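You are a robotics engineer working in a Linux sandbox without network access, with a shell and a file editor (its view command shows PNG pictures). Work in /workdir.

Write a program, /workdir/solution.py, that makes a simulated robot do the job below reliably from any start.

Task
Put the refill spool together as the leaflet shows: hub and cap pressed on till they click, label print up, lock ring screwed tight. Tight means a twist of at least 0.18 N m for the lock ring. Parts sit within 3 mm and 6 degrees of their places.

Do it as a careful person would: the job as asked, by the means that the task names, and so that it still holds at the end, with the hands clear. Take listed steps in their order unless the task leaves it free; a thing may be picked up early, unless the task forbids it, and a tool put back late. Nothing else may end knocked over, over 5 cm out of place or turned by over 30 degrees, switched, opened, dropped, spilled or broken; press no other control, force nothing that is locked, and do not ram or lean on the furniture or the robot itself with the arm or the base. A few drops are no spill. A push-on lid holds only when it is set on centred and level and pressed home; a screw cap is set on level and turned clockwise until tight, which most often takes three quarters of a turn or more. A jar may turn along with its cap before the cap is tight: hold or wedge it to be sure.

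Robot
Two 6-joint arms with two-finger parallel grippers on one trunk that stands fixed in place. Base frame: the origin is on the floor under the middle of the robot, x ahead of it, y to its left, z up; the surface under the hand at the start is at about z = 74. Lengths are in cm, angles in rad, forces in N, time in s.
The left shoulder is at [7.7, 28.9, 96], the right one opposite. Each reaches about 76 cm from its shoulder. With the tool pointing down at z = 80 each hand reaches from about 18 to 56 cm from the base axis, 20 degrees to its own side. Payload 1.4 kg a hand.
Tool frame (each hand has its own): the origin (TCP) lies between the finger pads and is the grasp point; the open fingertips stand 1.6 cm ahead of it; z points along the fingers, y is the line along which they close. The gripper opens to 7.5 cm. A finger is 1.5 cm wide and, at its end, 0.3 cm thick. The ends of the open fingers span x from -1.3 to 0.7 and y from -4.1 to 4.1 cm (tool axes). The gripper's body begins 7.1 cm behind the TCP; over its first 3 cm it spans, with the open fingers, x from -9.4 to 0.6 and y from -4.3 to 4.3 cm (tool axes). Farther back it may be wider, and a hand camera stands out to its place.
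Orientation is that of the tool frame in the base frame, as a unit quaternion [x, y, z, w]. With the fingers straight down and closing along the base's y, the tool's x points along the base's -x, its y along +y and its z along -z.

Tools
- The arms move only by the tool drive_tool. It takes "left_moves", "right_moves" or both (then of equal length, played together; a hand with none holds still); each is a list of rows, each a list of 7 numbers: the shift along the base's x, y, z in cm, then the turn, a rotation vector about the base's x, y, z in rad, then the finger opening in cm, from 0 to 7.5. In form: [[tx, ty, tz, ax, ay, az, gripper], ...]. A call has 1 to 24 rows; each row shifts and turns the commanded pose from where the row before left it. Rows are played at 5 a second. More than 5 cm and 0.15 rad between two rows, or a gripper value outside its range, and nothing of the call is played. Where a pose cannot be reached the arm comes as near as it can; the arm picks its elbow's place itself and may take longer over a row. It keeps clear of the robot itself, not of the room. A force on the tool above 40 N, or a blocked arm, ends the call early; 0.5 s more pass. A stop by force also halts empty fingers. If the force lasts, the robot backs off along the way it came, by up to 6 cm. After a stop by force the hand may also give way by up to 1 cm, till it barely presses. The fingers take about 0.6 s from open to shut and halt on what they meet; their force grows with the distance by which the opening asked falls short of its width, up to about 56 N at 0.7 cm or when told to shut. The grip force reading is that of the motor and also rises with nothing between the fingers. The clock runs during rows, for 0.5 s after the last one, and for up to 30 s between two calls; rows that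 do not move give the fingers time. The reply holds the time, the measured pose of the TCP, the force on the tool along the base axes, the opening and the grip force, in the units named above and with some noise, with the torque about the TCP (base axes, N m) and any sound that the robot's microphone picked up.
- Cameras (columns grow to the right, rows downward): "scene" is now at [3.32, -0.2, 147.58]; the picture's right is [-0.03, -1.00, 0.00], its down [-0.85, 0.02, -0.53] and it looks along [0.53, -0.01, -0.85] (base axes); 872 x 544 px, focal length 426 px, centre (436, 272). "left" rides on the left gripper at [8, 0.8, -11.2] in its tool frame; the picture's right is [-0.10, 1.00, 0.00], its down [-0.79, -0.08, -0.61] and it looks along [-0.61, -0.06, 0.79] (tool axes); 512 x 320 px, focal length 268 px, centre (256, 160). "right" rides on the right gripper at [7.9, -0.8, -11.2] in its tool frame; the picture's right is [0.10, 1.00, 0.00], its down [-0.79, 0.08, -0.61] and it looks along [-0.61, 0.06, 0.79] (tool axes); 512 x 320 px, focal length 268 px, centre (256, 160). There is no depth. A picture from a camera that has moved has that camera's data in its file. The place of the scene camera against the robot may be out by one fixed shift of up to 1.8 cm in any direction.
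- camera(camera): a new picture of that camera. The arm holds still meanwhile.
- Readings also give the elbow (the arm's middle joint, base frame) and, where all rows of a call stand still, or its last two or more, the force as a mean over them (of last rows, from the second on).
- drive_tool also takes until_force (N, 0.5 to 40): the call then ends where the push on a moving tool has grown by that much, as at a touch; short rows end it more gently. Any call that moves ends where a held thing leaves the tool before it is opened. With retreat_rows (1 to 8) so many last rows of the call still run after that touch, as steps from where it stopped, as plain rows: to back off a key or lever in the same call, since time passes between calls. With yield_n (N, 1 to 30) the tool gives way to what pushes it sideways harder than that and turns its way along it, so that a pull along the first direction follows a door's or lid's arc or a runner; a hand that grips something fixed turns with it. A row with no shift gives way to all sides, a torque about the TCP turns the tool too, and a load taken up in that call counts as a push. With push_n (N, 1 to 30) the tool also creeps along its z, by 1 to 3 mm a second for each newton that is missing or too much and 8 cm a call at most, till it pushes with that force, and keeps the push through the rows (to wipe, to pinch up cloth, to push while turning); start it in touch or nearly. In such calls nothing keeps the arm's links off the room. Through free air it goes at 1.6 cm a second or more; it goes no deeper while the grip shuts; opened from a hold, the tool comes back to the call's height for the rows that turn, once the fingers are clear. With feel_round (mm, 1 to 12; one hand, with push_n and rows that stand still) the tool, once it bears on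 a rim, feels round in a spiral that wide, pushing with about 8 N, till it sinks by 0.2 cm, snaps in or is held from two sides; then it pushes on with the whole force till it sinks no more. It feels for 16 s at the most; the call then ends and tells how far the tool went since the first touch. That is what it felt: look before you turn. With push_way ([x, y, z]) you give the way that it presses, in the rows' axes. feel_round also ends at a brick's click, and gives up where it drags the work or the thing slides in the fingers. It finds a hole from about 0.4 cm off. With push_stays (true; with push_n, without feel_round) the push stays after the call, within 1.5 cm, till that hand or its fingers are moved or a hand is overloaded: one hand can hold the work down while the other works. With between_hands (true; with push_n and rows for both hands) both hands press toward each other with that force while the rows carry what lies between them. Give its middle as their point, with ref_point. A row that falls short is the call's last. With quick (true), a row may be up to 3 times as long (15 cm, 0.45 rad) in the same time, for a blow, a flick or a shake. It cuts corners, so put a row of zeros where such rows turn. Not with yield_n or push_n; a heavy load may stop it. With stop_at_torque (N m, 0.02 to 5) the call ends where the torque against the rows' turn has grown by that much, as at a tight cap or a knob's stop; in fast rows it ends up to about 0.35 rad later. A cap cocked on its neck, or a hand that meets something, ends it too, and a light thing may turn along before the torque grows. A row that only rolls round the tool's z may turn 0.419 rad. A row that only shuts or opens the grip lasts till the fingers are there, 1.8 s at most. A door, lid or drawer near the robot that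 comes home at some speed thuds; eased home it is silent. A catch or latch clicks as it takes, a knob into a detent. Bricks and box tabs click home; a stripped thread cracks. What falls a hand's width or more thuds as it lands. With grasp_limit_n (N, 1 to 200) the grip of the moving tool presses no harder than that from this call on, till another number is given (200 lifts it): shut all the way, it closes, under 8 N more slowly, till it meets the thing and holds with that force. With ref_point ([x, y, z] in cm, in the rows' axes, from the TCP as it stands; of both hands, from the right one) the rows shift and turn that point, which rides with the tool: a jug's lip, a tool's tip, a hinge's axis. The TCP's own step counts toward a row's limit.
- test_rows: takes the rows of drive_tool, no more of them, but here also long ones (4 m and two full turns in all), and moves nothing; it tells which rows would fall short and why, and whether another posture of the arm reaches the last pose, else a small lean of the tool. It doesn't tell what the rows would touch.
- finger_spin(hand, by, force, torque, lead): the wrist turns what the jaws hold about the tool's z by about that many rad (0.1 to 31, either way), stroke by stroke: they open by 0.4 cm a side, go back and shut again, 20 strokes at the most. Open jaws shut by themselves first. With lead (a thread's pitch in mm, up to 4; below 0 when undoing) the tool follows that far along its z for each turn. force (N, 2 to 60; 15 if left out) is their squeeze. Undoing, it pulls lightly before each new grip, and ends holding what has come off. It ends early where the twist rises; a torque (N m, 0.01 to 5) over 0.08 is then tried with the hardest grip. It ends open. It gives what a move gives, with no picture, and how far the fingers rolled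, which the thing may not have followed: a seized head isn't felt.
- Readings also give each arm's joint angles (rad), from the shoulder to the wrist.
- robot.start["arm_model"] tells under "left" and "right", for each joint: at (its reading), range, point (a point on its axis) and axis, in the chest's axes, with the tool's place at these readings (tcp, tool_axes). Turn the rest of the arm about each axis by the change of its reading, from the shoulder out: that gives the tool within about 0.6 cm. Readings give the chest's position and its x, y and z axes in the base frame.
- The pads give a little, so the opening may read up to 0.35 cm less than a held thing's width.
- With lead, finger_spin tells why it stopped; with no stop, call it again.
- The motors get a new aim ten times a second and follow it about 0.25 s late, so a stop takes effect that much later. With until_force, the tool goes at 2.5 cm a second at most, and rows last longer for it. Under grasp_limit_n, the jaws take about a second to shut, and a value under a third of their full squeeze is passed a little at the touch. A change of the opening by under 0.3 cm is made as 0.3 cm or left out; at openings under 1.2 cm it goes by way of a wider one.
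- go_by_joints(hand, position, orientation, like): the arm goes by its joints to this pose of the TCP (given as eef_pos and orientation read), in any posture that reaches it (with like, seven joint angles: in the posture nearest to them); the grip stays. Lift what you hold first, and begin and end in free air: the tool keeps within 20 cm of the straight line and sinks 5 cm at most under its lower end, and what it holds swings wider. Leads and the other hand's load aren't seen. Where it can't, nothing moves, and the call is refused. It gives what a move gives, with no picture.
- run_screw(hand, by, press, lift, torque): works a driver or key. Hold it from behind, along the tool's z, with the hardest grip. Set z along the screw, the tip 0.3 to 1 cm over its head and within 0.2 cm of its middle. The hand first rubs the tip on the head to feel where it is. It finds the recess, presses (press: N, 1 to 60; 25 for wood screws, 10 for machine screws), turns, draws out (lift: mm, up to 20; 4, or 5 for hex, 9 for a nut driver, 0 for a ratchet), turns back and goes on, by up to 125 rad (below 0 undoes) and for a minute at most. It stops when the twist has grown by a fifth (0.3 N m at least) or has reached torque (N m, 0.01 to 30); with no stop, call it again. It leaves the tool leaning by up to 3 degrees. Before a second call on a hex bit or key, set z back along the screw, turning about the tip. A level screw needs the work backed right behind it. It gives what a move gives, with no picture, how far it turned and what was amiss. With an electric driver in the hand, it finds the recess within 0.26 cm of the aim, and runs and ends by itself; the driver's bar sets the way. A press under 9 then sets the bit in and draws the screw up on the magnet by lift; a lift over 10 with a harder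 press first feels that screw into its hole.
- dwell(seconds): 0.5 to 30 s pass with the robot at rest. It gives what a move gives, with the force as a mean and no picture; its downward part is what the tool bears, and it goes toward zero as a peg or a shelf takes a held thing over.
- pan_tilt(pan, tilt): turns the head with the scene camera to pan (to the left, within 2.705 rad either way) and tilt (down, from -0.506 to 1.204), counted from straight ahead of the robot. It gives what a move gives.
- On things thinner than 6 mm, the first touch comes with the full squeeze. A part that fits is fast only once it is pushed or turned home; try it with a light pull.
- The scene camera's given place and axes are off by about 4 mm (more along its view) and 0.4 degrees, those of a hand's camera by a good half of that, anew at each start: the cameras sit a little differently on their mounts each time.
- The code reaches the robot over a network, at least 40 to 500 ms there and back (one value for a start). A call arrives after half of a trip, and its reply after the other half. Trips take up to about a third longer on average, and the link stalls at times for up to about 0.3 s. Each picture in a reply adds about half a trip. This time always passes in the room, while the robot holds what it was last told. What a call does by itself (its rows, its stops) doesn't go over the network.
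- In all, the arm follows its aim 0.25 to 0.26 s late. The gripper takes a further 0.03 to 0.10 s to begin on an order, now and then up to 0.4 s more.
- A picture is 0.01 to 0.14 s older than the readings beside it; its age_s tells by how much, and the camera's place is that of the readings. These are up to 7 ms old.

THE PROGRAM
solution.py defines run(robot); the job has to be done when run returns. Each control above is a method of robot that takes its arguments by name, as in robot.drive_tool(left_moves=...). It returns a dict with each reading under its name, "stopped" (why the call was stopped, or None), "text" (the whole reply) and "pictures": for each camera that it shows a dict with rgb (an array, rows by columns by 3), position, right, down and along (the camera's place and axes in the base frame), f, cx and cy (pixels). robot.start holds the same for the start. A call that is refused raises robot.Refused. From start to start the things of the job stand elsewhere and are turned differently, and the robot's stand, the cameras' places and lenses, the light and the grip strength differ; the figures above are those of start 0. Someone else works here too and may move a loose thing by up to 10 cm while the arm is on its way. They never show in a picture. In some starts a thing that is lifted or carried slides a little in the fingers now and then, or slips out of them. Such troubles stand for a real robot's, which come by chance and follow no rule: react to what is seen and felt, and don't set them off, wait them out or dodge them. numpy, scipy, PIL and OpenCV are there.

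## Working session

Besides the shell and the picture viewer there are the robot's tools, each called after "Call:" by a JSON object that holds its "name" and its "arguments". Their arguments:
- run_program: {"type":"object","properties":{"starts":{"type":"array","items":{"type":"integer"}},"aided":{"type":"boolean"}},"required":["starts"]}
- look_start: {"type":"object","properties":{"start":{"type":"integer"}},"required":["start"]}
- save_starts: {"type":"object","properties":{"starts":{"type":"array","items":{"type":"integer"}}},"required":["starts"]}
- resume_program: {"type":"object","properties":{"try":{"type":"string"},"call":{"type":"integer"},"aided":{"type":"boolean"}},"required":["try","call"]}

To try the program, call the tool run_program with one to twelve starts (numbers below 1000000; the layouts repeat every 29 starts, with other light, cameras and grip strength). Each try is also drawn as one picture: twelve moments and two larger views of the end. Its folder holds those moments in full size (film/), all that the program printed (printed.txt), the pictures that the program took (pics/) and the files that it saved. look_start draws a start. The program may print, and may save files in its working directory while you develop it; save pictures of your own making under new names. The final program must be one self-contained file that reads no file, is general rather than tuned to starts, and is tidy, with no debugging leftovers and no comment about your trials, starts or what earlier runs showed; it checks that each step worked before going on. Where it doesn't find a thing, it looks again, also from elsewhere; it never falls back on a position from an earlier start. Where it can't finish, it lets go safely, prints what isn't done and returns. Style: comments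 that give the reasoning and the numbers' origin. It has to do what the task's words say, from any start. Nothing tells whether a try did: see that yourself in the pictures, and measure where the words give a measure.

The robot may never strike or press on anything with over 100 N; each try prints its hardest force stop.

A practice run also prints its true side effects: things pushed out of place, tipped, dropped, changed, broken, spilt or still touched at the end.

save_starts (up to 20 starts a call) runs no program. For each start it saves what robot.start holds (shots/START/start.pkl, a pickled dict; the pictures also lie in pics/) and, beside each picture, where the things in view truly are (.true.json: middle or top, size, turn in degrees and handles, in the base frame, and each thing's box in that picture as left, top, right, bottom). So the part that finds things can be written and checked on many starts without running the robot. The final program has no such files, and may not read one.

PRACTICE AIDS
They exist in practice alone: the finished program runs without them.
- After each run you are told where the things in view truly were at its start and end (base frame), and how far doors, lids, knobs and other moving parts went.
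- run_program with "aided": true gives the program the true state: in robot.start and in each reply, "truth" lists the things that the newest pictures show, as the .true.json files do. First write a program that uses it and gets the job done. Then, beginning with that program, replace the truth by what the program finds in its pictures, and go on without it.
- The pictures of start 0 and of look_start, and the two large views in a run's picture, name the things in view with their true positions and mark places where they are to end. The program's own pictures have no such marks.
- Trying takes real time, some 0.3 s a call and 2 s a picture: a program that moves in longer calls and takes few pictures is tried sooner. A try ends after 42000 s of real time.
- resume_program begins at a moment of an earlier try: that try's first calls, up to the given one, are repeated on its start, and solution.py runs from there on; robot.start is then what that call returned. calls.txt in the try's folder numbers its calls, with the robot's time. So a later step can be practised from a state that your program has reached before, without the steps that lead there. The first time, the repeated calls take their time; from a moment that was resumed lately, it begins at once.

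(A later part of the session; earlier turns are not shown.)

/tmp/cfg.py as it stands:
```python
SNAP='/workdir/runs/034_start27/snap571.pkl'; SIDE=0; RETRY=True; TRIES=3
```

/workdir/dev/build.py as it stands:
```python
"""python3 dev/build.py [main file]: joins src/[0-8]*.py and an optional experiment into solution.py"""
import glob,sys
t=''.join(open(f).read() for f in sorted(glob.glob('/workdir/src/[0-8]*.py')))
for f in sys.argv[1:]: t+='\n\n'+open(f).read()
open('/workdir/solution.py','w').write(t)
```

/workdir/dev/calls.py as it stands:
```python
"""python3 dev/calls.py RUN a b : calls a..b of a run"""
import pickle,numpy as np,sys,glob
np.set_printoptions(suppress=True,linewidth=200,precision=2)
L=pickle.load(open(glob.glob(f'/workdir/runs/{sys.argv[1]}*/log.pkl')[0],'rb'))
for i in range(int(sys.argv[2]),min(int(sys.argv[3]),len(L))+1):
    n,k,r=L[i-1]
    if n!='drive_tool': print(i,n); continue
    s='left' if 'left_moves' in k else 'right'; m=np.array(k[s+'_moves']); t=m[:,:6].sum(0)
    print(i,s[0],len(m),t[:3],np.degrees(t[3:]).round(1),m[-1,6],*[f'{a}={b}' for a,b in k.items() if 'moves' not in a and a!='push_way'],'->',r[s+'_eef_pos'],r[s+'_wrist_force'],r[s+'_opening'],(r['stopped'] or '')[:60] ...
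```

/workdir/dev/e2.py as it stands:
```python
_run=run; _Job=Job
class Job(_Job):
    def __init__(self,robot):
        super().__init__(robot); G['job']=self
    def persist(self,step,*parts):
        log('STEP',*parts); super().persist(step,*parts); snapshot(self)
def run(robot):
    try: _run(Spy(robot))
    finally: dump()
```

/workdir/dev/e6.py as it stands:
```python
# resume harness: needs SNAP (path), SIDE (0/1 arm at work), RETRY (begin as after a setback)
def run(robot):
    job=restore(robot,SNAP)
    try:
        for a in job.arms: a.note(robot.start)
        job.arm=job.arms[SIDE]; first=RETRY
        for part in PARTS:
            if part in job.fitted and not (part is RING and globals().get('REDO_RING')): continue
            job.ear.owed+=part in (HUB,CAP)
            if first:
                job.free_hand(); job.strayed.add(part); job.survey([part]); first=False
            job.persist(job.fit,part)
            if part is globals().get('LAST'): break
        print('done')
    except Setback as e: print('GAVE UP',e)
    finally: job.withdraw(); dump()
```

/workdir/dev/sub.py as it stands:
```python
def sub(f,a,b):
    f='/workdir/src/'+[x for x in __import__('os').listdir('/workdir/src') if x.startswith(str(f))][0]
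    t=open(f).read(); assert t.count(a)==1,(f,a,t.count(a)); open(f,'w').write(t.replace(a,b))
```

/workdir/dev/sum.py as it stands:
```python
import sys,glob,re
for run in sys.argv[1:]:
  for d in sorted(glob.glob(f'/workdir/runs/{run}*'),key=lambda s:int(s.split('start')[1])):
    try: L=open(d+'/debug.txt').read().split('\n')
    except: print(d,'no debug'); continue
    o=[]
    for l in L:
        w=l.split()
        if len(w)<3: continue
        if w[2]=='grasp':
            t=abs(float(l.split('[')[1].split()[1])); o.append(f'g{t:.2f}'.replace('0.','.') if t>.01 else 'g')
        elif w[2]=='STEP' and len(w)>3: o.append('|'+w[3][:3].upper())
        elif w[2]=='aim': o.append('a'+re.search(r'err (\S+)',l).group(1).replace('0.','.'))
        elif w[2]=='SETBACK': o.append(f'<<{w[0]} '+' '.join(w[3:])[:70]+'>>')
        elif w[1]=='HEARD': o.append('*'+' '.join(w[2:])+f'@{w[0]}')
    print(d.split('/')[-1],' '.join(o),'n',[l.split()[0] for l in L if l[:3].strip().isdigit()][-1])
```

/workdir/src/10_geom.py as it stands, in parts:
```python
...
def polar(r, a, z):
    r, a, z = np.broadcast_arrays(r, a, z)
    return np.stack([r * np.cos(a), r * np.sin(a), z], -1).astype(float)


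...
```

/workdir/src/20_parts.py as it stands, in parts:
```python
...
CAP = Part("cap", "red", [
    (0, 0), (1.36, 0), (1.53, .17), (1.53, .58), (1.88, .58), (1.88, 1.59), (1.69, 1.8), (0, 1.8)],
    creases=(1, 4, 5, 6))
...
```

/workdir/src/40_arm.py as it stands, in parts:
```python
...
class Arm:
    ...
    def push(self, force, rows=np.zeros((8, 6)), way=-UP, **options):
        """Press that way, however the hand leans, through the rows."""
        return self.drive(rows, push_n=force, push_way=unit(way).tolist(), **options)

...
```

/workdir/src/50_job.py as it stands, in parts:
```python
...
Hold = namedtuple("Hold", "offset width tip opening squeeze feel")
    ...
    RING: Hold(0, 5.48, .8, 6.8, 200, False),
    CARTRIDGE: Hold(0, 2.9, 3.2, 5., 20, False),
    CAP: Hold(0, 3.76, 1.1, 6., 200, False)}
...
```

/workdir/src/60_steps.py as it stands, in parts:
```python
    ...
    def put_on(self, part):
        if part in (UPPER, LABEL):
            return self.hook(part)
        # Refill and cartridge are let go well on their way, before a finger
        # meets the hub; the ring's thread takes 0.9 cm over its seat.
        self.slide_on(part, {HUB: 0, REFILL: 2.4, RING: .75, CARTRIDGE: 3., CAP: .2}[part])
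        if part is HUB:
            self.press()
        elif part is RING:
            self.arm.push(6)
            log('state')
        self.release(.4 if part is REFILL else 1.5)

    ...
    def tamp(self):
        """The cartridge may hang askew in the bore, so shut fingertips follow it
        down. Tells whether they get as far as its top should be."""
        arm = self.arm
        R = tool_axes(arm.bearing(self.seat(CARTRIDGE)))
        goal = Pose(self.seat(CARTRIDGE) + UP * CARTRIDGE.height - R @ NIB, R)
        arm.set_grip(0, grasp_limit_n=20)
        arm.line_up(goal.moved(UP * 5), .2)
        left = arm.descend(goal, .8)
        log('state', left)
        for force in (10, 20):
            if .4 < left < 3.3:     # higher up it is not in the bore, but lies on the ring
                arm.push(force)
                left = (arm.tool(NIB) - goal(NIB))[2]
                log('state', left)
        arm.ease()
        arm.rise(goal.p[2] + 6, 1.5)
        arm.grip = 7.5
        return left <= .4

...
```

Call:
{"name": "resume_program", "arguments": {"try": "034_start27", "call": 616, "aided": true}}

```text
start 27: the program ran to its end; ended at 1055 s after 170 calls; force stops 0; side effects: none; picture: runs/035_start27/film.png
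truly, at the start (base frame, cm): lower flange middle [52.7, 2.0, 74.6], turned -179.0 degrees; filament refill middle [54.1, 48.7, 76.2], turned 11.0 degrees; upper flange middle [55.7, -18.2, 76.4], turned -87.0 degrees; label ring middle [46.2, -30.7, 76.3], turned -87.0 degrees; desiccant cartridge middle [61.3, 37.3, 76.8], turned -122.0 degrees; refill hub middle [32.7, 30.8, 76.8], turned -36.0 degrees; lock ring middle [39.6, -2.3, 74.7], turned 152.0 degrees; hub cap middle [59.4, -33.3, 75.3], turned -81.0 degrees; flange tray middle [52.0, -23.2, 75.1], turned -87.0 degrees; refill tray middle [52.5, 41.7, 74.6], turned -88.0 degrees
truly, at the end (base frame, cm): lower flange middle [35.8, 11.9, 74.6], turned -175.0 degrees; filament refill middle [35.7, 12.0, 76.2], turned -82.0 degrees; upper flange middle [35.7, 11.9, 78.4], turned -118.0 degrees; label ring middle [35.7, 11.9, 78.7], turned -34.0 degrees; desiccant cartridge middle [35.9, 11.9, 78.6], turned -164.0 degrees; refill hub middle [35.8, 11.9, 77.2], turned -69.0 degrees; lock ring middle [35.8, 11.9, 79.5], turned 153.0 degrees; hub cap middle [59.4, -33.3, 75.3], turned -81.0 degrees; refill tray middle [52.5, 41.9, 74.6], turned -88.0 degrees; flange tray middle [52.0, -23.2, 75.1], turned -87.0 degrees; near end flap middle [40.0, 83.5, 74.1], turned to 150.0 degrees (shut 0.0, open 170.0)
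truly, parts that move: near end flap turns from 0 (shut) to 170 (open) degrees: 150 at the start, 150 to 150 on the way, 150 at the end
Trying again: the fingers missed the desiccant cartridge.
Trying again: the fingers missed the desiccant cartridge.
GAVE UP the fingers missed the desiccant cartridge
```

```bash
cd /workdir; cut -c1-175 runs/035_start27/debug.txt | grep -v neck | head -60
```

```text
  7 l spot upper  true [34.7 12.  78.2] t0 s0.86 [33.65 12.48 78.11] lean[0.18 0.03]
  7 l survey desicc true [34.9 12.  76.5] t3 s0.80 [32.95 12.08 78.51] lean[ 0.02 -0.07]
  7 l STEP desicc true [34.9 12.  76.5] t3
 10 l spot upper  true [34.7 12.  78.2] t0 s0.87 [33.26 12.2  78.05] lean[ 0.02 -0.05]
 10 l cover 1.0
 22 l state 2.21 p[33.41 12.   82.86] F[-0.7  1.4  6.4] Tz -0.01 op 0.05 gf 0.1 
 23 l state 2.17 p[33.41 11.99 82.82] F[-0.8  1.8  9.9] Tz -0.01 op 0.05 gf 0.1 
 24 l state 1.83 p[33.45 11.97 82.48] F[ 0.   0.7 18.6] Tz 0.01 op 0.05 gf 0.3 
 31 l spot desicc true [34.8 12.  76.3] t3 s0.98 [34.26 11.83 79.23] lean[-25.1   15.51]
 34 l spot desicc true [34.8 12.  76.3] t3 s0.94 [34.51 11.87 78.83] lean[-28.55  19.24]
 37 l spot desicc true [34.8 12.  76.3] t3 s0.86 [34.77 11.77 78.45] lean[-32.18  19.68]
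 41 l grasp [-0.56  0.49 -1.  ]
 46 l state [ 0.07 -0.09  0.  ] p[32.33 13.22 82.37] F[-0.2 -0.1  0.8] Tz -0.02 op 5.0 gf 0.1 
 48 l shut p[32.32 13.24 82.65] F[-1.3  0.4  3.5] Tz 0.02 op 0.9 gf 1.5 stopped in row 2 (left hand): the held thing left the tool; the commanded pose is now the measured one
 48 l SETBACK the fingers missed the desiccant cartridge
 55 l spot upper  true [35.3 12.  78.2] t0 s0.84 [34.15 12.44 78.16] lean[ 0.21 -0.06]
 55 l survey desicc true [35.4 12.  76.2] t3 s0.82 [35.77 13.08 76.57] lean[-18.62  -8.09]
 58 l spot upper  true [35.3 12.  78.2] t0 s0.88 [33.77 12.17 78.04] lean[ 0.09 -0.08]
 58 l cover 1.0
 70 l state 1.89 p[33.9  12.07 82.53] F[-2.   1.9  5.2] Tz 0.04 op 0.0 gf 0.1 
 71 l state 1.88 p[33.87 12.05 82.52] F[-1.7  1.3  8.9] Tz 0.02 op 0.0 gf 0.0 
 72 l state 1.71 p[33.86 12.04 82.35] F[-3.   0.6 18. ] Tz -0.02 op 0.0 gf 0.1 
 80 l spot desicc true [35.4 12.  76.2] t3 s0.96 [35.63 11.87 78.79] lean[-34.14  17.94]
 83 l spot desicc true [35.4 12.  76.2] t3 s0.90 [35.92 11.27 78.85] lean[-36.77  20.64]
 87 l spot desicc true [35.4 12.  76.2] t3 s0.78 [35.8  11.56 79.22] lean[-39.7   18.88]
 89 l grasp [-0.54  0.56 -1.  ]
 94 l state [ 0.05 -0.09  0.06] p[32.74 12.92 82.79] F[-0.5  0.7  0.3] Tz -0.01 op 5.1 gf 0.0 
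 96 l shut p[32.8  12.88 82.79] F[-1.2  1.5  0.7] Tz 0.0 op 0.0 gf 0.5 
 96 l SETBACK the fingers missed the desiccant cartridge
103 l spot upper  true [35.6 11.9 78.2] t0 s0.84 [34.52 12.34 78.19] lean[0.29 0.02]
103 l survey desicc true [35.8 11.9 76.1] t3 s0.85 [37.2  12.76 76.64] lean[-26.98  -4.5 ]
106 l spot upper  true [35.6 11.9 78.2] t0 s0.88 [34.17 12.08 78.05] lean[ 0.05 -0.1 ]
106 l cover 1.0
118 l state 1.83 p[34.37 11.96 82.47] F[-2.5  0.7  5.2] Tz -0.02 op 0.0 gf 0.1 
119 l state 1.79 p[34.36 11.92 82.43] F[-1.8  0.7  9.5] Tz -0.03 op 0.0 gf 0.1 
120 l state 1.69 p[34.35 11.9  82.33] F[-1.   1.4 16.9] Tz 0.0 op 0.0 gf 0.0 
128 l spot desicc true [35.8 11.9 76.1] t3 s0.87 [33.89 10.99 79.89] lean[-11.23  33.97]
131 l spot desicc true [35.8 11.9 76.1] t3 s0.84 [35.39 12.94 80.82] lean[-21.68  28.1 ]
134 l spot desicc true [35.8 11.9 76.1] t3 s0.81 [34.15 15.06 81.38] lean[-22.37  39.04]
137 l spot desicc true [35.8 11.9 76.1] t3 s0.77 [34.87 14.17 81.45] lean[-22.97  32.97]
142 l spot desicc true [35.8 11.9 76.1] t3 s0.52 [34.44 12.18 76.37] lean[0.3  0.08]
145 l spot desicc true [35.8 11.9 76.1] t3 s0.61 [34.33 12.32 76.14] lean[ 0.04 -0.07]
148 l spot desicc true [35.8 11.9 76.1] t3 s0.92 [35.36 13.32 77.82] lean[-24.58 -14.12]
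152 l spot desicc true [35.8 11.9 76.1] t3 s0.81 [35.19 13.04 78.08] lean[-26.43 -17.44]
155 l spot desicc true [35.8 11.9 76.1] t3 s0.78 [35.26 12.63 78.42] lean[-31.61 -15.  ]
158 l grasp [ 0.49  0.49 -1.  ]
162 l state [ 0.19 -0.13  0.1 ] p[32.95 11.33 82.54] F[-0.5  0.6  0.5] Tz -0.04 op 5.12 gf 0.1 
164 l shut p[32.78 11.25 82.68] F[ 0.4 -0.6  0.6] Tz 0.04 op 0.0 gf 5.3 
164 l SETBACK the fingers missed the desiccant cartridge
```

```bash
cd /workdir && cat > /tmp/p.py <<'E'
exec(open('dev/sub.py').read())
sub(60,"""        for force in (10, 20):
            if .4 < left < 3.3:     # higher up it is not in the bore, but lies on the ring
                arm.push(force)
""","""        # A straight push only wedges it harder; stirring its top rights it.
        stir = np.diff(polar(np.r_[0, [.8] * 11, 0], np.arange(13) * .6, 0), axis=0)
        for force in (12, 20, 28, 28):
            if .4 < left < 3.3:     # higher up it is not in the bore, but lies on the ring
                arm.push(force, np.c_[stir, 0 * stir])
""")
sub(50,"CARTRIDGE: Hold(0, 2.9, 3.2, 5., 20, False)","CARTRIDGE: Hold(0, 2.9, 3.5, 5., 20, False)")
sub(60,"CARTRIDGE: 3., CAP: .2}","CARTRIDGE: 2.4, CAP: .2}")
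E
python3 /tmp/p.py; echo "SNAP='/workdir/runs/034_start27/snap571.pkl'; SIDE=0; RETRY=True; TRIES=1; LAST=CARTRIDGE" > /tmp/cfg.py; python3 dev/build.py dev/dbg.py dev/e2.py /tmp/cfg.py dev/e6.py
```

```text
(no output)
```

Call:
{"name": "resume_program", "arguments": {"try": "034_start27", "call": 616, "aided": true}}

```text
start 27: the program ran to its end; ended at 811 s after 33 calls; force stops 0; side effects: none; picture: runs/036_start27/film.png
truly, at the start (base frame, cm): lower flange middle [52.7, 2.0, 74.6], turned -179.0 degrees; filament refill middle [54.1, 48.7, 76.2], turned 11.0 degrees; upper flange middle [55.7, -18.2, 76.4], turned -87.0 degrees; label ring middle [46.2, -30.7, 76.3], turned -87.0 degrees; desiccant cartridge middle [61.3, 37.3, 76.8], turned -122.0 degrees; refill hub middle [32.7, 30.8, 76.8], turned -36.0 degrees; lock ring middle [39.6, -2.3, 74.7], turned 152.0 degrees; hub cap middle [59.4, -33.3, 75.3], turned -81.0 degrees; flange tray middle [52.0, -23.2, 75.1], turned -87.0 degrees; refill tray middle [52.5, 41.7, 74.6], turned -88.0 degrees
truly, at the end (base frame, cm): lower flange middle [34.8, 12.1, 74.6], turned -175.0 degrees; filament refill middle [34.8, 12.1, 76.2], turned -82.0 degrees; upper flange middle [34.7, 12.0, 78.4], turned -118.0 degrees; label ring middle [34.7, 12.0, 78.7], turned -34.0 degrees; desiccant cartridge middle [34.8, 12.1, 76.8], turned -164.0 degrees; refill hub middle [34.8, 12.1, 77.2], turned -69.0 degrees; lock ring middle [34.8, 12.1, 79.5], turned 153.0 degrees; hub cap middle [59.4, -33.3, 75.3], turned -81.0 degrees; refill tray middle [52.5, 41.9, 74.6], turned -88.0 degrees; flange tray middle [52.0, -23.2, 75.1], turned -87.0 degrees; near end flap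 middle [40.0, 83.5, 74.1], turned to 150.0 degrees (shut 0.0, open 170.0)
truly, parts that move: near end flap turns from 0 (shut) to 170 (open) degrees: 150 at the start, 150 to 150 on the way, 150 at the end
done
```

```bash
cd /workdir; cut -c1-175 runs/036_start27/debug.txt | grep -v neck | head -20
```

```text
  7 l spot upper  true [34.7 12.  78.2] t0 s0.86 [33.65 12.49 78.1 ] lean[0.2  0.03]
  7 l survey desicc true [34.9 12.  76.5] t3 s0.80 [32.97 12.09 78.48] lean[ 0.03 -0.12]
  7 l STEP desicc true [34.9 12.  76.5] t3
 10 l spot upper  true [34.7 12.  78.2] t0 s0.89 [33.27 12.23 78.05] lean[-0.03 -0.13]
 10 l cover 1.0
 21 l state 2.21 p[33.37 12.1  82.86] F[-1.3  0.5  5.6] Tz 0.03 op 0.05 gf 0.0 
 22 l state 2.15 p[33.42 12.1  82.8 ] F[ 2.3 -1.7 13.4] Tz 0.0 op 0.03 gf 0.2 
 23 l state -0.11 p[33.17 12.21 80.54] F[ 0.9  0.3 20.5] Tz -0.01 op 0.05 gf 0.1 
SNAP 27
```

```bash
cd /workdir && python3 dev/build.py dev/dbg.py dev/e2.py
```

```text
(no output)
```

Call:
{"name": "run_program", "arguments": {"starts": [1,4,8,9,11,12,15,16,17,18,26,27], "aided": true}}

```text
start 1: the program ran to its end; ended at 1033 s after 727 calls; force stops 0; side effects: none; picture: runs/037_start1/film.png
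truly, at the start (base frame, cm): lower flange middle [51.5, 14.3, 74.6], turned 171.0 degrees; filament refill middle [61.9, 42.9, 76.2], turned -88.0 degrees; upper flange middle [61.5, -18.7, 76.4], turned -89.0 degrees; label ring middle [51.5, -30.9, 76.3], turned -89.0 degrees; desiccant cartridge middle [54.9, 31.1, 76.8], turned 1.0 degrees; refill hub middle [48.2, 38.2, 77.2], turned -24.0 degrees; lock ring middle [43.3, -3.0, 74.7], turned 154.0 degrees; hub cap middle [61.1, -34.6, 75.3], turned -53.0 degrees; flange tray middle [57.6, -23.6, 75.1], turned -89.0 degrees; refill tray middle [56.1, 41.4, 74.6], turned -87.0 degrees
truly, at the end (base frame, cm): lower flange middle [33.6, 5.4, 74.6], turned -153.0 degrees; filament refill middle [33.6, 5.3, 76.2], turned -133.0 degrees; upper flange middle [33.5, 5.4, 78.4], turned -90.0 degrees; label ring middle [33.5, 5.4, 78.7], turned -39.0 degrees; refill hub middle [33.6, 5.4, 77.2], turned -66.0 degrees; lock ring middle [33.6, 5.4, 79.5], turned 176.0 degrees; hub cap middle [33.6, 5.4, 80.3], turned -138.0 degrees; refill tray middle [56.1, 41.4, 74.6], turned -87.0 degrees
truly, parts that move: near end flap turns from 0 (shut) to 170 (open) degrees: 150 at the start, 150 to 150 on the way, 150 at the end
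Trying again: the right arm was stopped: stopped in row 4 (right hand): the held thing left the tool; the commanded pose is now the measured one.
Trying again: the right arm was stopped: stopped in row 14 (right hand): the held thing left the tool; the commanded pose is now the measured one.
The spool is put together.

start 4: the program ran to its end; ended at 823 s after 679 calls; force stops 0; side effects: none; picture: runs/037_start4/film.png
truly, at the start (base frame, cm): lower flange middle [50.5, 4.2, 74.6], turned -170.0 degrees; filament refill middle [55.9, 36.7, 76.2], turned -93.0 degrees; upper flange middle [56.7, -29.4, 76.4], turned -97.0 degrees; label ring middle [45.0, -40.0, 76.3], turned -97.0 degrees; desiccant cartridge middle [53.0, 27.1, 76.8], turned 39.0 degrees; refill hub middle [43.3, 30.9, 77.2], turned 178.0 degrees; lock ring middle [40.2, -10.5, 74.7], turned 23.0 degrees; hub cap middle [63.3, -11.7, 74.9], turned 162.0 degrees; refill tray middle [52.7, 32.4, 74.6], turned -93.0 degrees; flange tray middle [52.1, -33.6, 75.1], turned -97.0 degrees
truly, at the end (base frame, cm): lower flange middle [32.7, 5.0, 74.6], turned -143.0 degrees; filament refill middle [32.8, 5.1, 76.2], turned -179.0 degrees; upper flange middle [32.7, 5.0, 78.4], turned -27.0 degrees; label ring middle [32.7, 5.0, 78.7], turned -34.0 degrees; refill hub middle [32.8, 5.0, 77.2], turned 125.0 degrees; lock ring middle [32.8, 5.0, 79.5], turned 41.0 degrees; hub cap middle [32.8, 5.0, 80.3], turned -165.0 degrees; near end flap middle [40.0, 73.5, 74.1], turned to 150.0 degrees (shut 0.0, open 170.0); flange tray middle [52.1, -33.6, 75.1], turned -97.0 degrees; refill tray middle [52.7, 32.4, 74.6], turned -93.0 degrees
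truly, parts that move: near end flap turns from 0 (shut) to 170 (open) degrees: 150 at the start, 150 to 150 on the way, 150 at the end
Trying again: the left arm was stopped: stopped in row 9 (left hand): the held thing left the tool; the commanded pose is now the measured one.
The spool is put together.

start 8: the program ran to its end; ended at 817 s after 614 calls; force stops 0; side effects: none; picture: runs/037_start8/film.png
truly, at the start (base frame, cm): lower flange middle [45.8, 0.8, 74.6], turned 23.0 degrees; filament refill middle [52.5, 39.9, 76.2], turned -85.0 degrees; upper flange middle [54.6, -22.1, 76.4], turned -89.0 degrees; label ring middle [44.6, -34.3, 76.3], turned -89.0 degrees; desiccant cartridge middle [60.0, 24.3, 76.8], turned 176.0 degrees; refill hub middle [42.5, 29.4, 77.2], turned -130.0 degrees; lock ring middle [42.5, -21.1, 75.1], turned -89.0 degrees; hub cap middle [61.4, -32.5, 75.4], turned -83.0 degrees; flange tray middle [50.6, -27.0, 75.1], turned -89.0 degrees; refill tray middle [49.9, 35.2, 74.6], turned -85.0 degrees
truly, at the end (base frame, cm): lower flange middle [33.4, -1.9, 74.6], turned 44.0 degrees; filament refill middle [33.4, -1.8, 76.2], turned -161.0 degrees; upper flange middle [33.4, -1.9, 78.4], turned -80.0 degrees; label ring middle [33.4, -1.9, 78.7], turned -55.0 degrees; desiccant cartridge middle [33.3, -2.0, 76.8], turned 132.0 degrees; refill hub middle [33.4, -1.9, 77.2], turned 168.0 degrees; lock ring middle [33.4, -1.9, 79.5], turned -69.0 degrees; hub cap middle [33.4, -1.9, 80.3], turned -30.0 degrees; refill tray middle [49.9, 35.2, 74.6], turned -85.0 degrees; flange tray middle [50.6, -27.0, 75.1], turned -89.0 degrees; near end flap middle [40.0, 78.5, 74.1], turned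 to 150.0 degrees (shut 0.0, open 170.0)
truly, parts that move: near end flap turns from 0 (shut) to 170 (open) degrees: 150 at the start, 150 to 150 on the way, 150 at the end
Trying again: the hub has slipped out of the fingers.
The spool is put together.

start 9: the program ran to its end; ended at 828 s after 621 calls; force stops 0; side effects: none; picture: runs/037_start9/film.png
truly, at the start (base frame, cm): lower flange middle [48.9, 0.9, 74.6], turned -62.0 degrees; filament refill middle [54.0, 36.8, 76.2], turned 160.0 degrees; upper flange middle [54.7, -20.7, 76.4], turned -91.0 degrees; label ring middle [44.3, -32.6, 76.3], turned -91.0 degrees; desiccant cartridge middle [51.5, 20.6, 76.8], turned 2.0 degrees; refill hub middle [40.5, 29.1, 77.2], turned 2.0 degrees; lock ring middle [42.2, -22.6, 75.1], turned 12.0 degrees; hub cap middle [64.8, -37.4, 75.2], turned 177.0 degrees; flange tray middle [50.6, -25.5, 75.1], turned -91.0 degrees; refill tray middle [50.0, 29.0, 74.6], turned -75.0 degrees
truly, at the end (base frame, cm): lower flange middle [34.3, 1.8, 74.6], turned 10.0 degrees; filament refill middle [34.4, 1.8, 76.2], turned 102.0 degrees; upper flange middle [34.5, 1.8, 78.4], turned -52.0 degrees; label ring middle [34.4, 1.7, 78.7], turned -41.0 degrees; refill hub middle [34.3, 1.8, 77.2], turned -40.0 degrees; lock ring middle [34.3, 1.8, 79.5], turned 39.0 degrees; hub cap middle [34.3, 1.8, 80.3], turned -123.0 degrees; refill tray middle [50.0, 29.0, 74.6], turned -75.0 degrees; near end flap middle [40.0, 78.5, 74.1], turned to 150.0 degrees (shut 0.0, open 170.0); flange tray middle [50.6, -25.5, 75.1], turned -91.0 degrees
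truly, parts that move: near end flap turns from 0 (shut) to 170 (open) degrees: 150 at the start, 150 to 150 on the way, 150 at the end
The spool is put together.

start 11: the program ran to its end; ended at 762 s after 623 calls; force stops 0; side effects: none; picture: runs/037_start11/film.png
truly, at the start (base frame, cm): lower flange middle [51.3, 3.4, 74.6], turned 13.0 degrees; filament refill middle [49.7, 39.9, 76.2], turned 113.0 degrees; upper flange middle [54.8, -22.9, 76.4], turned -81.0 degrees; label ring middle [46.5, -36.3, 76.3], turned -81.0 degrees; desiccant cartridge middle [55.7, 21.9, 76.8], turned -66.0 degrees; refill hub middle [43.4, 26.1, 77.2], turned -93.0 degrees; lock ring middle [33.9, -6.8, 74.7], turned 154.0 degrees; hub cap middle [59.4, -38.5, 75.3], turned -141.0 degrees; flange tray middle [51.5, -28.3, 75.1], turned -81.0 degrees; refill tray middle [50.8, 33.3, 74.6], turned -93.0 degrees
truly, at the end (base frame, cm): lower flange middle [33.8, 9.3, 74.6], turned 103.0 degrees; filament refill middle [33.7, 9.3, 76.2], turned 49.0 degrees; upper flange middle [33.8, 9.4, 78.4], turned -19.0 degrees; label ring middle [33.7, 9.3, 78.7], turned -22.0 degrees; refill hub middle [33.8, 9.3, 77.2], turned -107.0 degrees; lock ring middle [33.8, 9.3, 79.5], turned 134.0 degrees; hub cap middle [33.8, 9.3, 80.3], turned -2.0 degrees; refill tray middle [50.8, 33.3, 74.6], turned -93.0 degrees; near end flap middle [40.0, 78.5, 74.1], turned to 150.0 degrees (shut 0.0, open 170.0); flange tray middle [51.5, -28.3, 75.1], turned -81.0 degrees
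truly, parts that move: near end flap turns from 0 (shut) to 170 (open) degrees: 150 at the start, 150 to 150 on the way, 150 at the end
The spool is put together.

start 12: the program ran to its end; ended at 940 s after 659 calls; force stops 0; side effects: none; picture: runs/037_start12/film.png
truly, at the start (base frame, cm): lower flange middle [47.3, 1.0, 74.6], turned -176.0 degrees; filament refill middle [56.4, 32.6, 76.2], turned -90.0 degrees; upper flange middle [53.7, -24.0, 76.4], turned -78.0 degrees; label ring middle [46.3, -37.9, 76.3], turned -78.0 degrees; desiccant cartridge middle [60.9, 17.3, 76.8], turned -5.0 degrees; refill hub middle [45.1, 23.3, 77.2], turned -57.0 degrees; lock ring middle [42.5, -29.7, 75.1], turned -16.0 degrees; hub cap middle [58.0, -43.7, 74.9], turned 42.0 degrees; flange tray middle [50.8, -29.5, 75.1], turned -78.0 degrees; near end flap middle [40.0, 68.5, 74.1], turned to 150.0 degrees (shut 0.0, open 170.0); refill tray middle [53.4, 28.1, 74.6], turned -90.0 degrees
truly, at the end (base frame, cm): lower flange middle [33.0, -4.1, 74.6], turned -128.0 degrees; filament refill middle [32.9, -4.0, 76.2], turned -116.0 degrees; upper flange middle [32.9, -4.2, 78.4], turned -73.0 degrees; label ring middle [33.0, -4.2, 78.7], turned -30.0 degrees; desiccant cartridge middle [33.0, -4.0, 76.8], turned -42.0 degrees; refill hub middle [33.0, -4.1, 77.2], turned -106.0 degrees; lock ring middle [33.0, -4.1, 79.5], turned 10.0 degrees; hub cap middle [33.0, -4.1, 80.3], turned 103.0 degrees; near end flap middle [40.0, 68.5, 74.1], turned to 150.0 degrees (shut 0.0, open 170.0); flange tray middle [50.8, -29.5, 75.1], turned -78.0 degrees; refill tray middle [53.4, 28.1, 74.6], turned -90.0 degrees
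truly, parts that move: near end flap turns from 0 (shut) to 170 (open) degrees: 150 at the start, 150 to 150 on the way, 150 at the end
The spool is put together.

start 15: the program ran to its end; ended at 798 s after 659 calls; force stops 0; side effects: none; picture: runs/037_start15/film.png
truly, at the start (base frame, cm): lower flange middle [47.1, 1.7, 74.6], turned 178.0 degrees; filament refill middle [57.0, 43.2, 76.2], turned -74.0 degrees; upper flange middle [56.0, -20.7, 76.4], turned -90.0 degrees; label ring middle [45.8, -32.7, 76.3], turned -90.0 degrees; desiccant cartridge middle [51.5, 31.1, 76.8], turned 139.0 degrees; refill hub middle [34.6, 23.7, 76.8], turned -72.0 degrees; lock ring middle [30.1, -16.0, 74.7], turned 46.0 degrees; hub cap middle [66.9, -37.0, 74.9], turned -41.0 degrees; refill tray middle [52.6, 37.4, 74.6], turned -92.0 degrees; flange tray middle [52.0, -25.5, 75.1], turned -90.0 degrees; near end flap middle [40.0, 78.5, 74.1], turned to 150.0 degrees (shut 0.0, open 170.0)
truly, at the end (base frame, cm): lower flange middle [31.2, -0.7, 74.6], turned -132.0 degrees; filament refill middle [31.2, -0.8, 76.2], turned 154.0 degrees; upper flange middle [31.2, -0.8, 78.4], turned -18.0 degrees; label ring middle [31.2, -0.8, 78.7], turned -45.0 degrees; desiccant cartridge middle [31.2, -0.7, 76.8], turned 89.0 degrees; refill hub middle [31.2, -0.7, 77.2], turned -111.0 degrees; lock ring middle [31.2, -0.7, 79.5], turned 59.0 degrees; hub cap middle [31.2, -0.7, 80.3], turned 11.0 degrees; refill tray middle [52.6, 37.4, 74.6], turned -92.0 degrees; near end flap middle [40.0, 78.5, 74.1], turned to 150.0 degrees (shut 0.0, open 170.0); flange tray middle [52.0, -25.5, 75.1], turned -90.0 degrees
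truly, parts that move: near end flap turns from 0 (shut) to 170 (open) degrees: 150 at the start, 150 to 150 on the way, 150 at the end
The spool is put together.

start 16: the program ran to its end; ended at 828 s after 623 calls; force stops 0; side effects: none; picture: runs/037_start16/film.png
truly, at the start (base frame, cm): lower flange middle [47.9, 15.5, 74.6], turned -60.0 degrees; filament refill middle [55.7, 46.9, 76.2], turned -88.0 degrees; upper flange middle [57.4, -12.4, 76.4], turned -92.0 degrees; label ring middle [46.8, -24.1, 76.3], turned -92.0 degrees; desiccant cartridge middle [51.2, 36.0, 76.8], turned -89.0 degrees; refill hub middle [33.5, 35.9, 76.8], turned 15.0 degrees; lock ring middle [29.3, -3.9, 74.7], turned -44.0 degrees; hub cap middle [59.6, 0.1, 74.9], turned -165.0 degrees; refill tray middle [52.9, 42.3, 74.6], turned -88.0 degrees; flange tray middle [53.2, -17.1, 75.1], turned -92.0 degrees; refill spool leaflet middle [77.8, 13.9, 87.3], turned -90.0 degrees
truly, at the end (base frame, cm): lower flange middle [34.0, 9.9, 74.6], turned -79.0 degrees; filament refill middle [34.0, 10.1, 76.2], turned -93.0 degrees; upper flange middle [33.9, 9.9, 78.4], turned -80.0 degrees; label ring middle [33.9, 10.0, 78.7], turned -115.0 degrees; refill hub middle [34.0, 9.9, 77.2], turned -31.0 degrees; lock ring middle [34.0, 9.9, 79.5], turned 9.0 degrees; hub cap middle [34.0, 9.9, 80.3], turned -174.0 degrees; refill tray middle [52.9, 42.3, 74.6], turned -88.0 degrees
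Trying again: the right arm was stopped: stopped in row 2 (right hand): the held thing left the tool; the commanded pose is now the measured one.
The spool is put together.

start 17: the program ran to its end; ended at 845 s after 660 calls; force stops 0; side effects: none; picture: runs/037_start17/film.png
truly, at the start (base frame, cm): lower flange middle [51.5, 8.0, 74.6], turned 8.0 degrees; filament refill middle [59.9, 40.6, 76.2], turned 31.0 degrees; upper flange middle [59.3, -21.9, 76.4], turned -91.0 degrees; label ring middle [48.9, -33.7, 76.3], turned -91.0 degrees; desiccant cartridge middle [56.9, 26.5, 76.8], turned -19.0 degrees; refill hub middle [46.3, 30.1, 77.2], turned 126.0 degrees; lock ring middle [38.0, -7.8, 74.7], turned -64.0 degrees; hub cap middle [64.2, -38.1, 75.3], turned -179.0 degrees; refill tray middle [55.3, 34.1, 74.6], turned -89.0 degrees; flange tray middle [55.2, -26.6, 75.1], turned -91.0 degrees
truly, at the end (base frame, cm): lower flange middle [31.1, 5.4, 74.6], turned 63.0 degrees; filament refill middle [31.0, 5.5, 76.2], turned -121.0 degrees; upper flange middle [31.1, 5.5, 78.4], turned -142.0 degrees; label ring middle [31.1, 5.4, 78.7], turned -78.0 degrees; refill hub middle [31.1, 5.4, 77.2], turned 67.0 degrees; lock ring middle [31.1, 5.4, 79.5], turned -69.0 degrees; hub cap middle [31.1, 5.4, 80.3], turned -66.0 degrees; near end flap middle [45.0, 78.5, 74.1], turned to 150.0 degrees (shut 0.0, open 170.0); refill tray middle [55.3, 34.1, 74.6], turned -89.0 degrees; flange tray middle [55.2, -26.6, 75.1], turned -91.0 degrees
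truly, parts that move: near end flap turns from 0 (shut) to 170 (open) degrees: 150 at the start, 150 to 150 on the way, 150 at the end
The spool is put together.

start 18: the program ran to its end; ended at 816 s after 663 calls; force stops 0; side effects: none; picture: runs/037_start18/film.png
truly, at the start (base frame, cm): lower flange middle [52.5, 11.8, 74.6], turned -55.0 degrees; filament refill middle [54.4, 50.8, 76.2], turned -87.0 degrees; upper flange middle [55.3, -16.0, 76.4], turned -107.0 degrees; label ring middle [42.1, -24.5, 76.3], turned -107.0 degrees; desiccant cartridge middle [58.2, 41.8, 76.8], turned -166.0 degrees; refill hub middle [25.7, 34.7, 76.8], turned 40.0 degrees; lock ring middle [44.2, -11.3, 75.1], turned -107.0 degrees; hub cap middle [51.3, -30.4, 75.3], turned 35.0 degrees; refill tray middle [51.7, 46.1, 74.6], turned -87.0 degrees; flange tray middle [50.1, -19.4, 75.1], turned -107.0 degrees; refill spool leaflet middle [77.6, 16.7, 87.3], turned -90.0 degrees
truly, at the end (base frame, cm): lower flange middle [34.7, 4.1, 74.6], turned -134.0 degrees; filament refill middle [34.7, 4.0, 76.2], turned 157.0 degrees; upper flange middle [34.7, 4.0, 78.4], turned -77.0 degrees; label ring middle [34.7, 4.0, 78.7], turned -65.0 degrees; refill hub middle [34.7, 4.1, 77.2], turned -74.0 degrees; lock ring middle [34.7, 4.1, 79.5], turned -83.0 degrees; hub cap middle [34.7, 4.1, 80.3], turned 36.0 degrees; refill tray middle [51.7, 46.1, 74.6], turned -87.0 degrees; flange tray middle [50.1, -19.4, 75.1], turned -107.0 degrees
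truly, parts that move: near end flap turns from 0 (shut) to 170 (open) degrees: 150 at the start, 150 to 150 on the way, 150 at the end
Trying again: the right arm was stopped: stopped in row 1 (right hand): the held thing left the tool; the commanded pose is now the measured one.
The spool is put together.

start 26: the program ran to its end; ended at 789 s after 586 calls; force stops 0; side effects: none; picture: runs/037_start26/film.png
truly, at the start (base frame, cm): lower flange middle [47.7, 7.7, 74.6], turned -2.0 degrees; filament refill middle [51.1, 41.9, 76.2], turned -177.0 degrees; upper flange middle [55.3, -16.4, 76.4], turned -85.0 degrees; label ring middle [46.0, -29.2, 76.3], turned -85.0 degrees; refill hub middle [44.2, 27.5, 77.2], turned -87.0 degrees; lock ring middle [44.0, -19.1, 75.1], turned 42.0 degrees; hub cap middle [57.1, -39.6, 74.9], turned 86.0 degrees; flange tray middle [51.6, -21.5, 75.1], turned -85.0 degrees; refill tray middle [50.7, 35.4, 74.6], turned -87.0 degrees
truly, at the end (base frame, cm): lower flange middle [33.1, -1.0, 74.6], turned 17.0 degrees; filament refill middle [33.3, -1.1, 76.2], turned 106.0 degrees; upper flange middle [33.2, -1.0, 78.4], turned -46.0 degrees; label ring middle [33.1, -1.1, 78.7], turned -50.0 degrees; desiccant cartridge middle [33.1, -1.1, 76.8], turned -61.0 degrees; refill hub middle [33.1, -1.0, 77.2], turned -139.0 degrees; lock ring middle [33.1, -1.0, 79.5], turned 63.0 degrees; hub cap middle [33.1, -1.0, 80.3], turned 70.0 degrees; refill tray middle [50.7, 35.4, 74.6], turned -87.0 degrees; near end flap middle [40.0, 78.5, 74.1], turned to 150.0 degrees (shut 0.0, open 170.0); flange tray middle [51.6, -21.5, 75.1], turned -85.0 degrees
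truly, parts that move: near end flap turns from 0 (shut) to 170 (open) degrees: 150 at the start, 150 to 150 on the way, 150 at the end
The spool is put together.

start 27: the program ran to its end; ended at 1035 s after 872 calls; force stops 0; side effects: none; picture: runs/037_start27/film.png
truly, at the start (base frame, cm): lower flange middle [52.7, 2.0, 74.6], turned -179.0 degrees; filament refill middle [54.1, 48.7, 76.2], turned 11.0 degrees; upper flange middle [55.7, -18.2, 76.4], turned -87.0 degrees; label ring middle [46.2, -30.7, 76.3], turned -87.0 degrees; desiccant cartridge middle [61.3, 37.3, 76.8], turned -122.0 degrees; refill hub middle [32.7, 30.8, 76.8], turned -36.0 degrees; lock ring middle [39.6, -2.3, 74.7], turned 152.0 degrees; hub cap middle [59.4, -33.3, 75.3], turned -81.0 degrees; flange tray middle [52.0, -23.2, 75.1], turned -87.0 degrees; refill tray middle [52.5, 41.7, 74.6], turned -88.0 degrees
truly, at the end (base frame, cm): lower flange middle [34.8, 12.5, 74.6], turned -178.0 degrees; filament refill middle [34.8, 12.6, 76.2], turned 1.0 degrees; upper flange middle [34.9, 12.6, 78.4], turned -126.0 degrees; label ring middle [34.9, 12.4, 78.7], turned -40.0 degrees; refill hub middle [34.8, 12.5, 77.2], turned -71.0 degrees; lock ring middle [34.8, 12.5, 79.5], turned 148.0 degrees; hub cap middle [34.8, 12.5, 80.3], turned -11.0 degrees; refill tray middle [52.5, 41.7, 74.6], turned -88.0 degrees; flange tray middle [52.0, -23.2, 75.1], turned -87.0 degrees; near end flap middle [40.0, 83.5, 74.1], turned to 150.0 degrees (shut 0.0, open 170.0)
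truly, parts that move: near end flap turns from 0 (shut) to 170 (open) degrees: 150 at the start, 150 to 150 on the way, 150 at the end
Trying again: the fingers missed the refill.
Trying again: the right arm was stopped: stopped in row 1 (right hand): the arm was blocked; the commanded pose is now the measured one.
The spool is put together.
```

```bash
cd /workdir; python3 dev/sum.py 037
```

```text
037_start1 |LOW g |HUB g a.05 *snap@94 |REF g.42 a.18 |UPP g a.21 |LAB g a.13 |LOC g a.14 |DES g a.08 |CAP g.35 <<571 the right arm was stopped: stopped in row 4 (right hand): the held thi>> g.28 <<605 the right arm was stopped: stopped in row 14 (right hand): the held th>> g.70 g.14 a.15 *snap@717 n 717
037_start4 |LOW g <<54 the left arm was stopped: stopped in row 9 (left hand): the held thing>> g |HUB g a.13 *snap@140 |REF g a.25 |UPP g a.06 |LAB g a.18 |LOC g a.14 *pop@366 *snap@368 |DES g a.12 |CAP g.56 a.13 *snap@669 n 669
037_start8 |LOW g |HUB g <<85 the hub has slipped out of the fingers>> *snap@115 |REF g a.27 |UPP g a.07 |LAB g a.13 |LOC g a.07 |DES g.28 a.06 |CAP g.28 a.06 *snap@603 n 603
037_start9 |LOW g |HUB g a.08 *snap@101 |REF g a.03 |UPP g a.06 |LAB g a.10 |LOC g a.09 |DES g a.17 |CAP g.42 a.04 *snap@611 n 611
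037_start11 |LOW g |HUB g a.04 *snap@102 |REF g a.07 |UPP g a.12 |LAB g a.08 |LOC g a.04 |DES g a.09 |CAP g.56 a.24 *snap@614 n 614
037_start12 |LOW g |HUB g a.12 a.07 *snap@127 |REF g a.19 |UPP g a.24 |LAB g a.13 |LOC g a.14 |DES g.42 a.12 a.16 |CAP g.28 a.12 *snap@649 n 649
037_start15 |LOW g |HUB g a.10 *snap@101 |REF g a.18 |UPP g a.07 |LAB g a.10 |LOC g a.09 |DES g a.02 |CAP g.63 a.19 *snap@649 n 649
037_start16 |LOW g |HUB g a.16 *snap@102 |REF g a.11 |UPP g a.04 |LAB g <<246 the right arm was stopped: stopped in row 2 (right hand): the held thi>> |LOC g a.11 |DES g a.23 |CAP g.63 a.20 *snap@613 n 613
037_start17 |LOW g |HUB g a.15 a.13 *snap@116 |REF g a.20 |UPP g a.09 |LAB g a.10 |LOC g a.13 |DES g.49 a.17 |CAP g.63 a.11 *snap@651 n 651
037_start18 |LOW g |HUB g a.13 *snap@99 |REF g a.18 |UPP g a.29 |LAB g a.05 <<244 the right arm was stopped: stopped in row 1 (right hand): the held thi>> |LOC g a.08 |DES g.28 a.16 a.17 |CAP g a.14 *snap@653 n 653
037_start26 |LOW g |HUB g a.08 *snap@104 |REF g a.18 |UPP g a.07 |LAB g a.09 |LOC g a.15 |DES g a.07 |CAP g a.11 *snap@577 n 577
037_start27 |LOW g.28 |HUB g a.08 a.22 a.28 a.30 a.33 *snap@159 |REF g <<183 the fingers missed the refill>> g a.28 |UPP g.84 g a.11 |LAB g g a.08 |LOC g a.13 |DES g.35 a.15 |CAP <<762 the right arm was stopped: stopped in row 1 (right hand): the arm was >> g.21 g a.04 *snap@863 n 863
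```

```bash
cd /workdir; cp -r src /tmp/src_bak6; sed -n '/STEP hub/,/^183/p' runs/037_start27/debug.txt | cut -c1-160 | grep -v "load\|neck"; sed -n '/STEP cap/,/^830/p' runs/037_start27/debug.txt | cut -c1-150 | head -24;  python3 dev/calls.py 037_start27 756 764 | cut -c1-200
```

```text
 61 l STEP hub true [32.7 30.8 74. ] t0
 65 l spot hub true [32.7 30.8 74. ] t0 s0.82 [31.13 31.57 73.68] lean[ 0.49 -0.3 ]
 68 l spot hub true [32.7 30.8 74. ] t0 s0.84 [31.16 31.59 73.72] lean[ 0.13 -0.55]
 71 l grasp [ 0.03  0.   -1.  ]
 78 l state [ 0.13 -0.01  0.03] p[31.29 31.58 77.16] F[-0.5 -0.1  0.5] Tz 0.02 op 7.5 gf 0.0 
 80 l shut p[31.23 31.71 77.  ] F[-0.4 -0.6  0.9] Tz 0.03 op 4.85 gf 54.7 
 86 l spot lower  true [34.5 10.5 74. ] t0 s0.90 [32.85 10.53 73.95] lean[0.12 0.23]
 89 l spot lower  true [34.5 10.5 74. ] t0 s0.96 [32.78 10.57 73.88] lean[0.15 0.05]
 92 l spot lower  true [34.5 10.5 74. ] t0 s0.96 [32.73 10.65 73.83] lean[ 0.26 -0.03]
 93 l aim hub believed [-0.05 -0.06  1.39] true [0.  0.  0.9] err 0.08 lean [ 0.52 -0.54] t2
 97 l state 0.52 p[32.99 10.5  77.57] F[-2.4  1.7  4. ] Tz -0.03 op 4.85 gf 55.0 
104 l spot lower  true [34.2 10.6 74. ] t0 s0.96 [32.53 10.74 73.92] lean[ 0.11 -0.08]
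111 l aim hub believed [ 0.   -0.    1.11] true [ 0.2 -0.1  0.6] err 0.22 lean [ 1.75 -1.24] t3
114 l state 0.5 p[32.82 10.46 77.64] F[-2.3  2.1  3.6] Tz -0.02 op 4.85 gf 54.8 
120 l spot lower  true [34.1 10.7 74. ] t0 s0.96 [32.42 10.81 73.88] lean[ 0.07 -0.11]
123 l aim hub believed [ 0.26 -0.02  1.28] true [ 0.3 -0.3  0.6] err 0.28 lean [ 2.4  -1.79] t4
126 l state 0.95 p[33.19 10.38 78.04] F[-1.8 -0.1  5.4] Tz 0.0 op 4.85 gf 55.0 
133 l spot lower  true [34.1 10.7 74. ] t0 s0.96 [32.42 10.88 73.92] lean[ 0.15 -0.1 ]
134 l aim hub believed [-0.08  0.14  1.3 ] true [ 0.1 -0.1  0.6] err 0.30 lean [ 3.95 -2.89] t6
138 l state 0.57 p[32.81 10.61 77.66] F[-2.1  2.   4.4] Tz -0.03 op 4.85 gf 54.5 
148 l spot lower  true [34.1 10.8 74. ] t0 s0.96 [32.33 10.94 73.9 ] lean[ 0.1  -0.04]
152 l aim hub believed [-0.08 -0.12  0.82] true [ 0.2 -0.3  0.4] err 0.33 lean [ 6.08 -4.6 ] t7
157 l state 0.18 p[32.72 10.42 77.68] F[-1.5  1.6  5. ] Tz 0.05 op 4.85 gf 54.7 
158 l press p[32.74 10.36 77.6 ] F[-1.8  1.3  9.5] Tz 0.04 op 4.85 gf 55.1 
159 HEARD snap
159 l press p[32.49 10.58 77.16] F[ 0.1  0.9 14.5] Tz 0.1 op 4.85 gf 55.0 heard: snap
168 l spot lower  true [33.9 10.7 74. ] t0 s0.95 [32.51 10.85 73.87] lean[-0.06  0.01]
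168 l inspect hub true [33.9 10.7 74.4] t0 s0.86 [32.49 10.89 74.41] lean[-0.13  0.04] [-0.02  0.03  0.14]
SNAP 168
168 l STEP refill true [54.1 48.7 74.4] t0
172 l spot refill true [54.1 48.7 74.4] t0 s0.80 [52.18 49.64 74.31] lean[ 0.1  -1.19]
175 l spot refill true [54.1 48.7 74.4] t0 s0.84 [52.17 49.72 74.35] lean[ 0.77 -0.95]
178 l grasp [1.37 0.   1.  ]
181 l state [-0.3  -0.12 -0.08] p[47.67 50.47 78.27] F[-3.6 -3.1  0.4] Tz 0.03 op 5.45 gf 0.1 
183 l shut p[48.03 50.54 78.24] F[1.9 0.6 2.1] Tz 0.0 op 4.08 gf 55.0 
752 l STEP cap true [ 59.4 -33.3  74.4] t0
758 r spot cap true [ 59.4 -33.3  74.4] t0 s0.94 [ 59.23 -35.18  74.34] lean[-0.72  1.4 ]
762 r SETBACK the right arm was stopped: stopped in row 1 (right hand): the arm was blocked; the commanded pose is now the measured one
769 r spot upper  true [34.7 12.3 78.2] t0 s0.84 [33.56 12.75 78.19] lean[ 0.12 -0.04]
769 r survey cap true [ 59.4 -33.3  74.4] t0 s0.94 [ 58.27 -33.2   74.22] lean[-0.08  0.19]
772 r spot cap true [ 59.4 -33.3  74.4] t0 s0.96 [ 58.78 -34.98  74.07] lean[-0.86  0.5 ]
777 r spot cap true [ 59.4 -33.3  74.4] t0 s0.93 [ 59.73 -35.53  74.08] lean[-0.2   0.77]
781 r spot cap true [ 59.4 -33.3  74.4] t0 s0.93 [ 58.5  -35.29  73.95] lean[-0.18  0.81]
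785 r spot cap true [ 59.4 -33.3  74.4] t0 s0.88 [ 58.64 -34.97  73.77] lean[0.23 0.96]
788 r grasp [-0.08  0.21 -1.  ]
790 r state [-0.08  0.01 -0.08] p[ 58.23 -34.93  76.47] F[2.1 0.  0.3] Tz 0.01 op 6.0 gf 0.0 stops so far: 1
792 r shut p[ 58.31 -34.88  76.1 ] F[ 1.5 -0.2  1. ] Tz 0.01 op 3.6 gf 55.2 stops so far: 1
795 r load cap true [ 59.8 -33.4  77.5] t1 s0.84 [ 59.36 -35.    76.9 ] lean[-0.92  0.79] [-0.2  -0.01  0.33]
795 r aside 0.2 False
799 r load cap true [34.7 -2.4 76.9] t1 s0.81 [33.2  -1.59 76.33] lean[-0.66  0.35] [-0.11 -0.    0.18]
810 r spot cap true [34.6 -2.8 74. ] t0 s0.90 [33.1  -1.98 73.45] lean[-0.53 -0.92]
816 l spot cap true [34.6 -2.8 74. ] t0 s0.94 [32.99 -3.05 73.93] lean[-1.45  1.82]
820 l spot cap true [34.6 -2.8 74. ] t0 s0.89 [32.77 -3.13 74.09] lean[-0.43  1.04]
822 l grasp [-0.85  0.   -1.  ]
824 l state [ 0.05 -0.03 -0.08] p[32.82 -3.16 76.72] F[-0.3  0.2  0.7] Tz -0.01 op 6.0 gf 0.0 stops so far: 1
826 l shut p[32.67 -3.22 76.36] F[ 1.3 -1.4  1.6] Tz -0.02 op 3.7 gf 56.3 stops so far: 1
828 l load cap true [34.4 -2.9 76.2] t0 s0.85 [32.64 -3.13 76.39] lean[-0.43  0.22] [ 0.06 -0.01 -0.04]
832 l load cap true [34.9 12.7 83.2] t0 s0.66 [33.32 12.99 83.31] lean[-0.92  0.05] [ 0.13  0.02 -0.29]
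832 l spot upper  true [34.7 12.3 78.2] t0 s0.93 [33.15 12.61 78.03] lean[0.01 0.06]
756 r 11 [ 31.28  19.47 -10.29] [  3.6  -1.1 -42. ] 7.5 -> [57.62, -29.53, 89.59] [-4.9, -0.3, -1.3] 7.5  
757 r 3 [ 0.68 -0.04 -3.53] [ 3.2  0.5 -0.1] 7.5 -> [58.02, -29.29, 85.88] [-5.6, 1.0, 0.2] 7.5  
758 camera
759 r 3 [-0.96 -0.01  4.9 ] [-0.1 -0.9  0. ] 7.5 -> [58.69, -29.53, 89.16] [3.7, -0.4, -0.4] 7.5  
760 r 24 [-0.23 -5.95 -1.07] [-18.3   1.  162. ] 7.5 -> [63.09, -30.44, 90.65] [-9.0, 0.2, -3.4] 7.5  
761 r 3 [-0.01 -0.77  0.03] [-2.2 -0.1 21.2] 7.5 -> [62.92, -30.61, 86.3] [-32.3, 2.5, -9.8] 7.5  
762 r 24 [-3.52 -5.68  0.09] [-33.1   1.5 164.2] 7.5 -> [63.25, -30.55, 84.31] [2.7, -0.6, 0.1] 7.5 stopped in row 1 (right hand): the arm was blocked; the comm 
763 r 3 [0. 0. 0.] [0. 0. 0.] 7.5 -> [61.83, -30.44, 83.26] [6.1, 0.5, -1.2] 7.5  
764 r 2 [0. 0. 0.] [0. 0. 0.] 7.5 -> [62.27, -30.48, 84.44] [4.8, -1.1, 0.2] 7.5  
```

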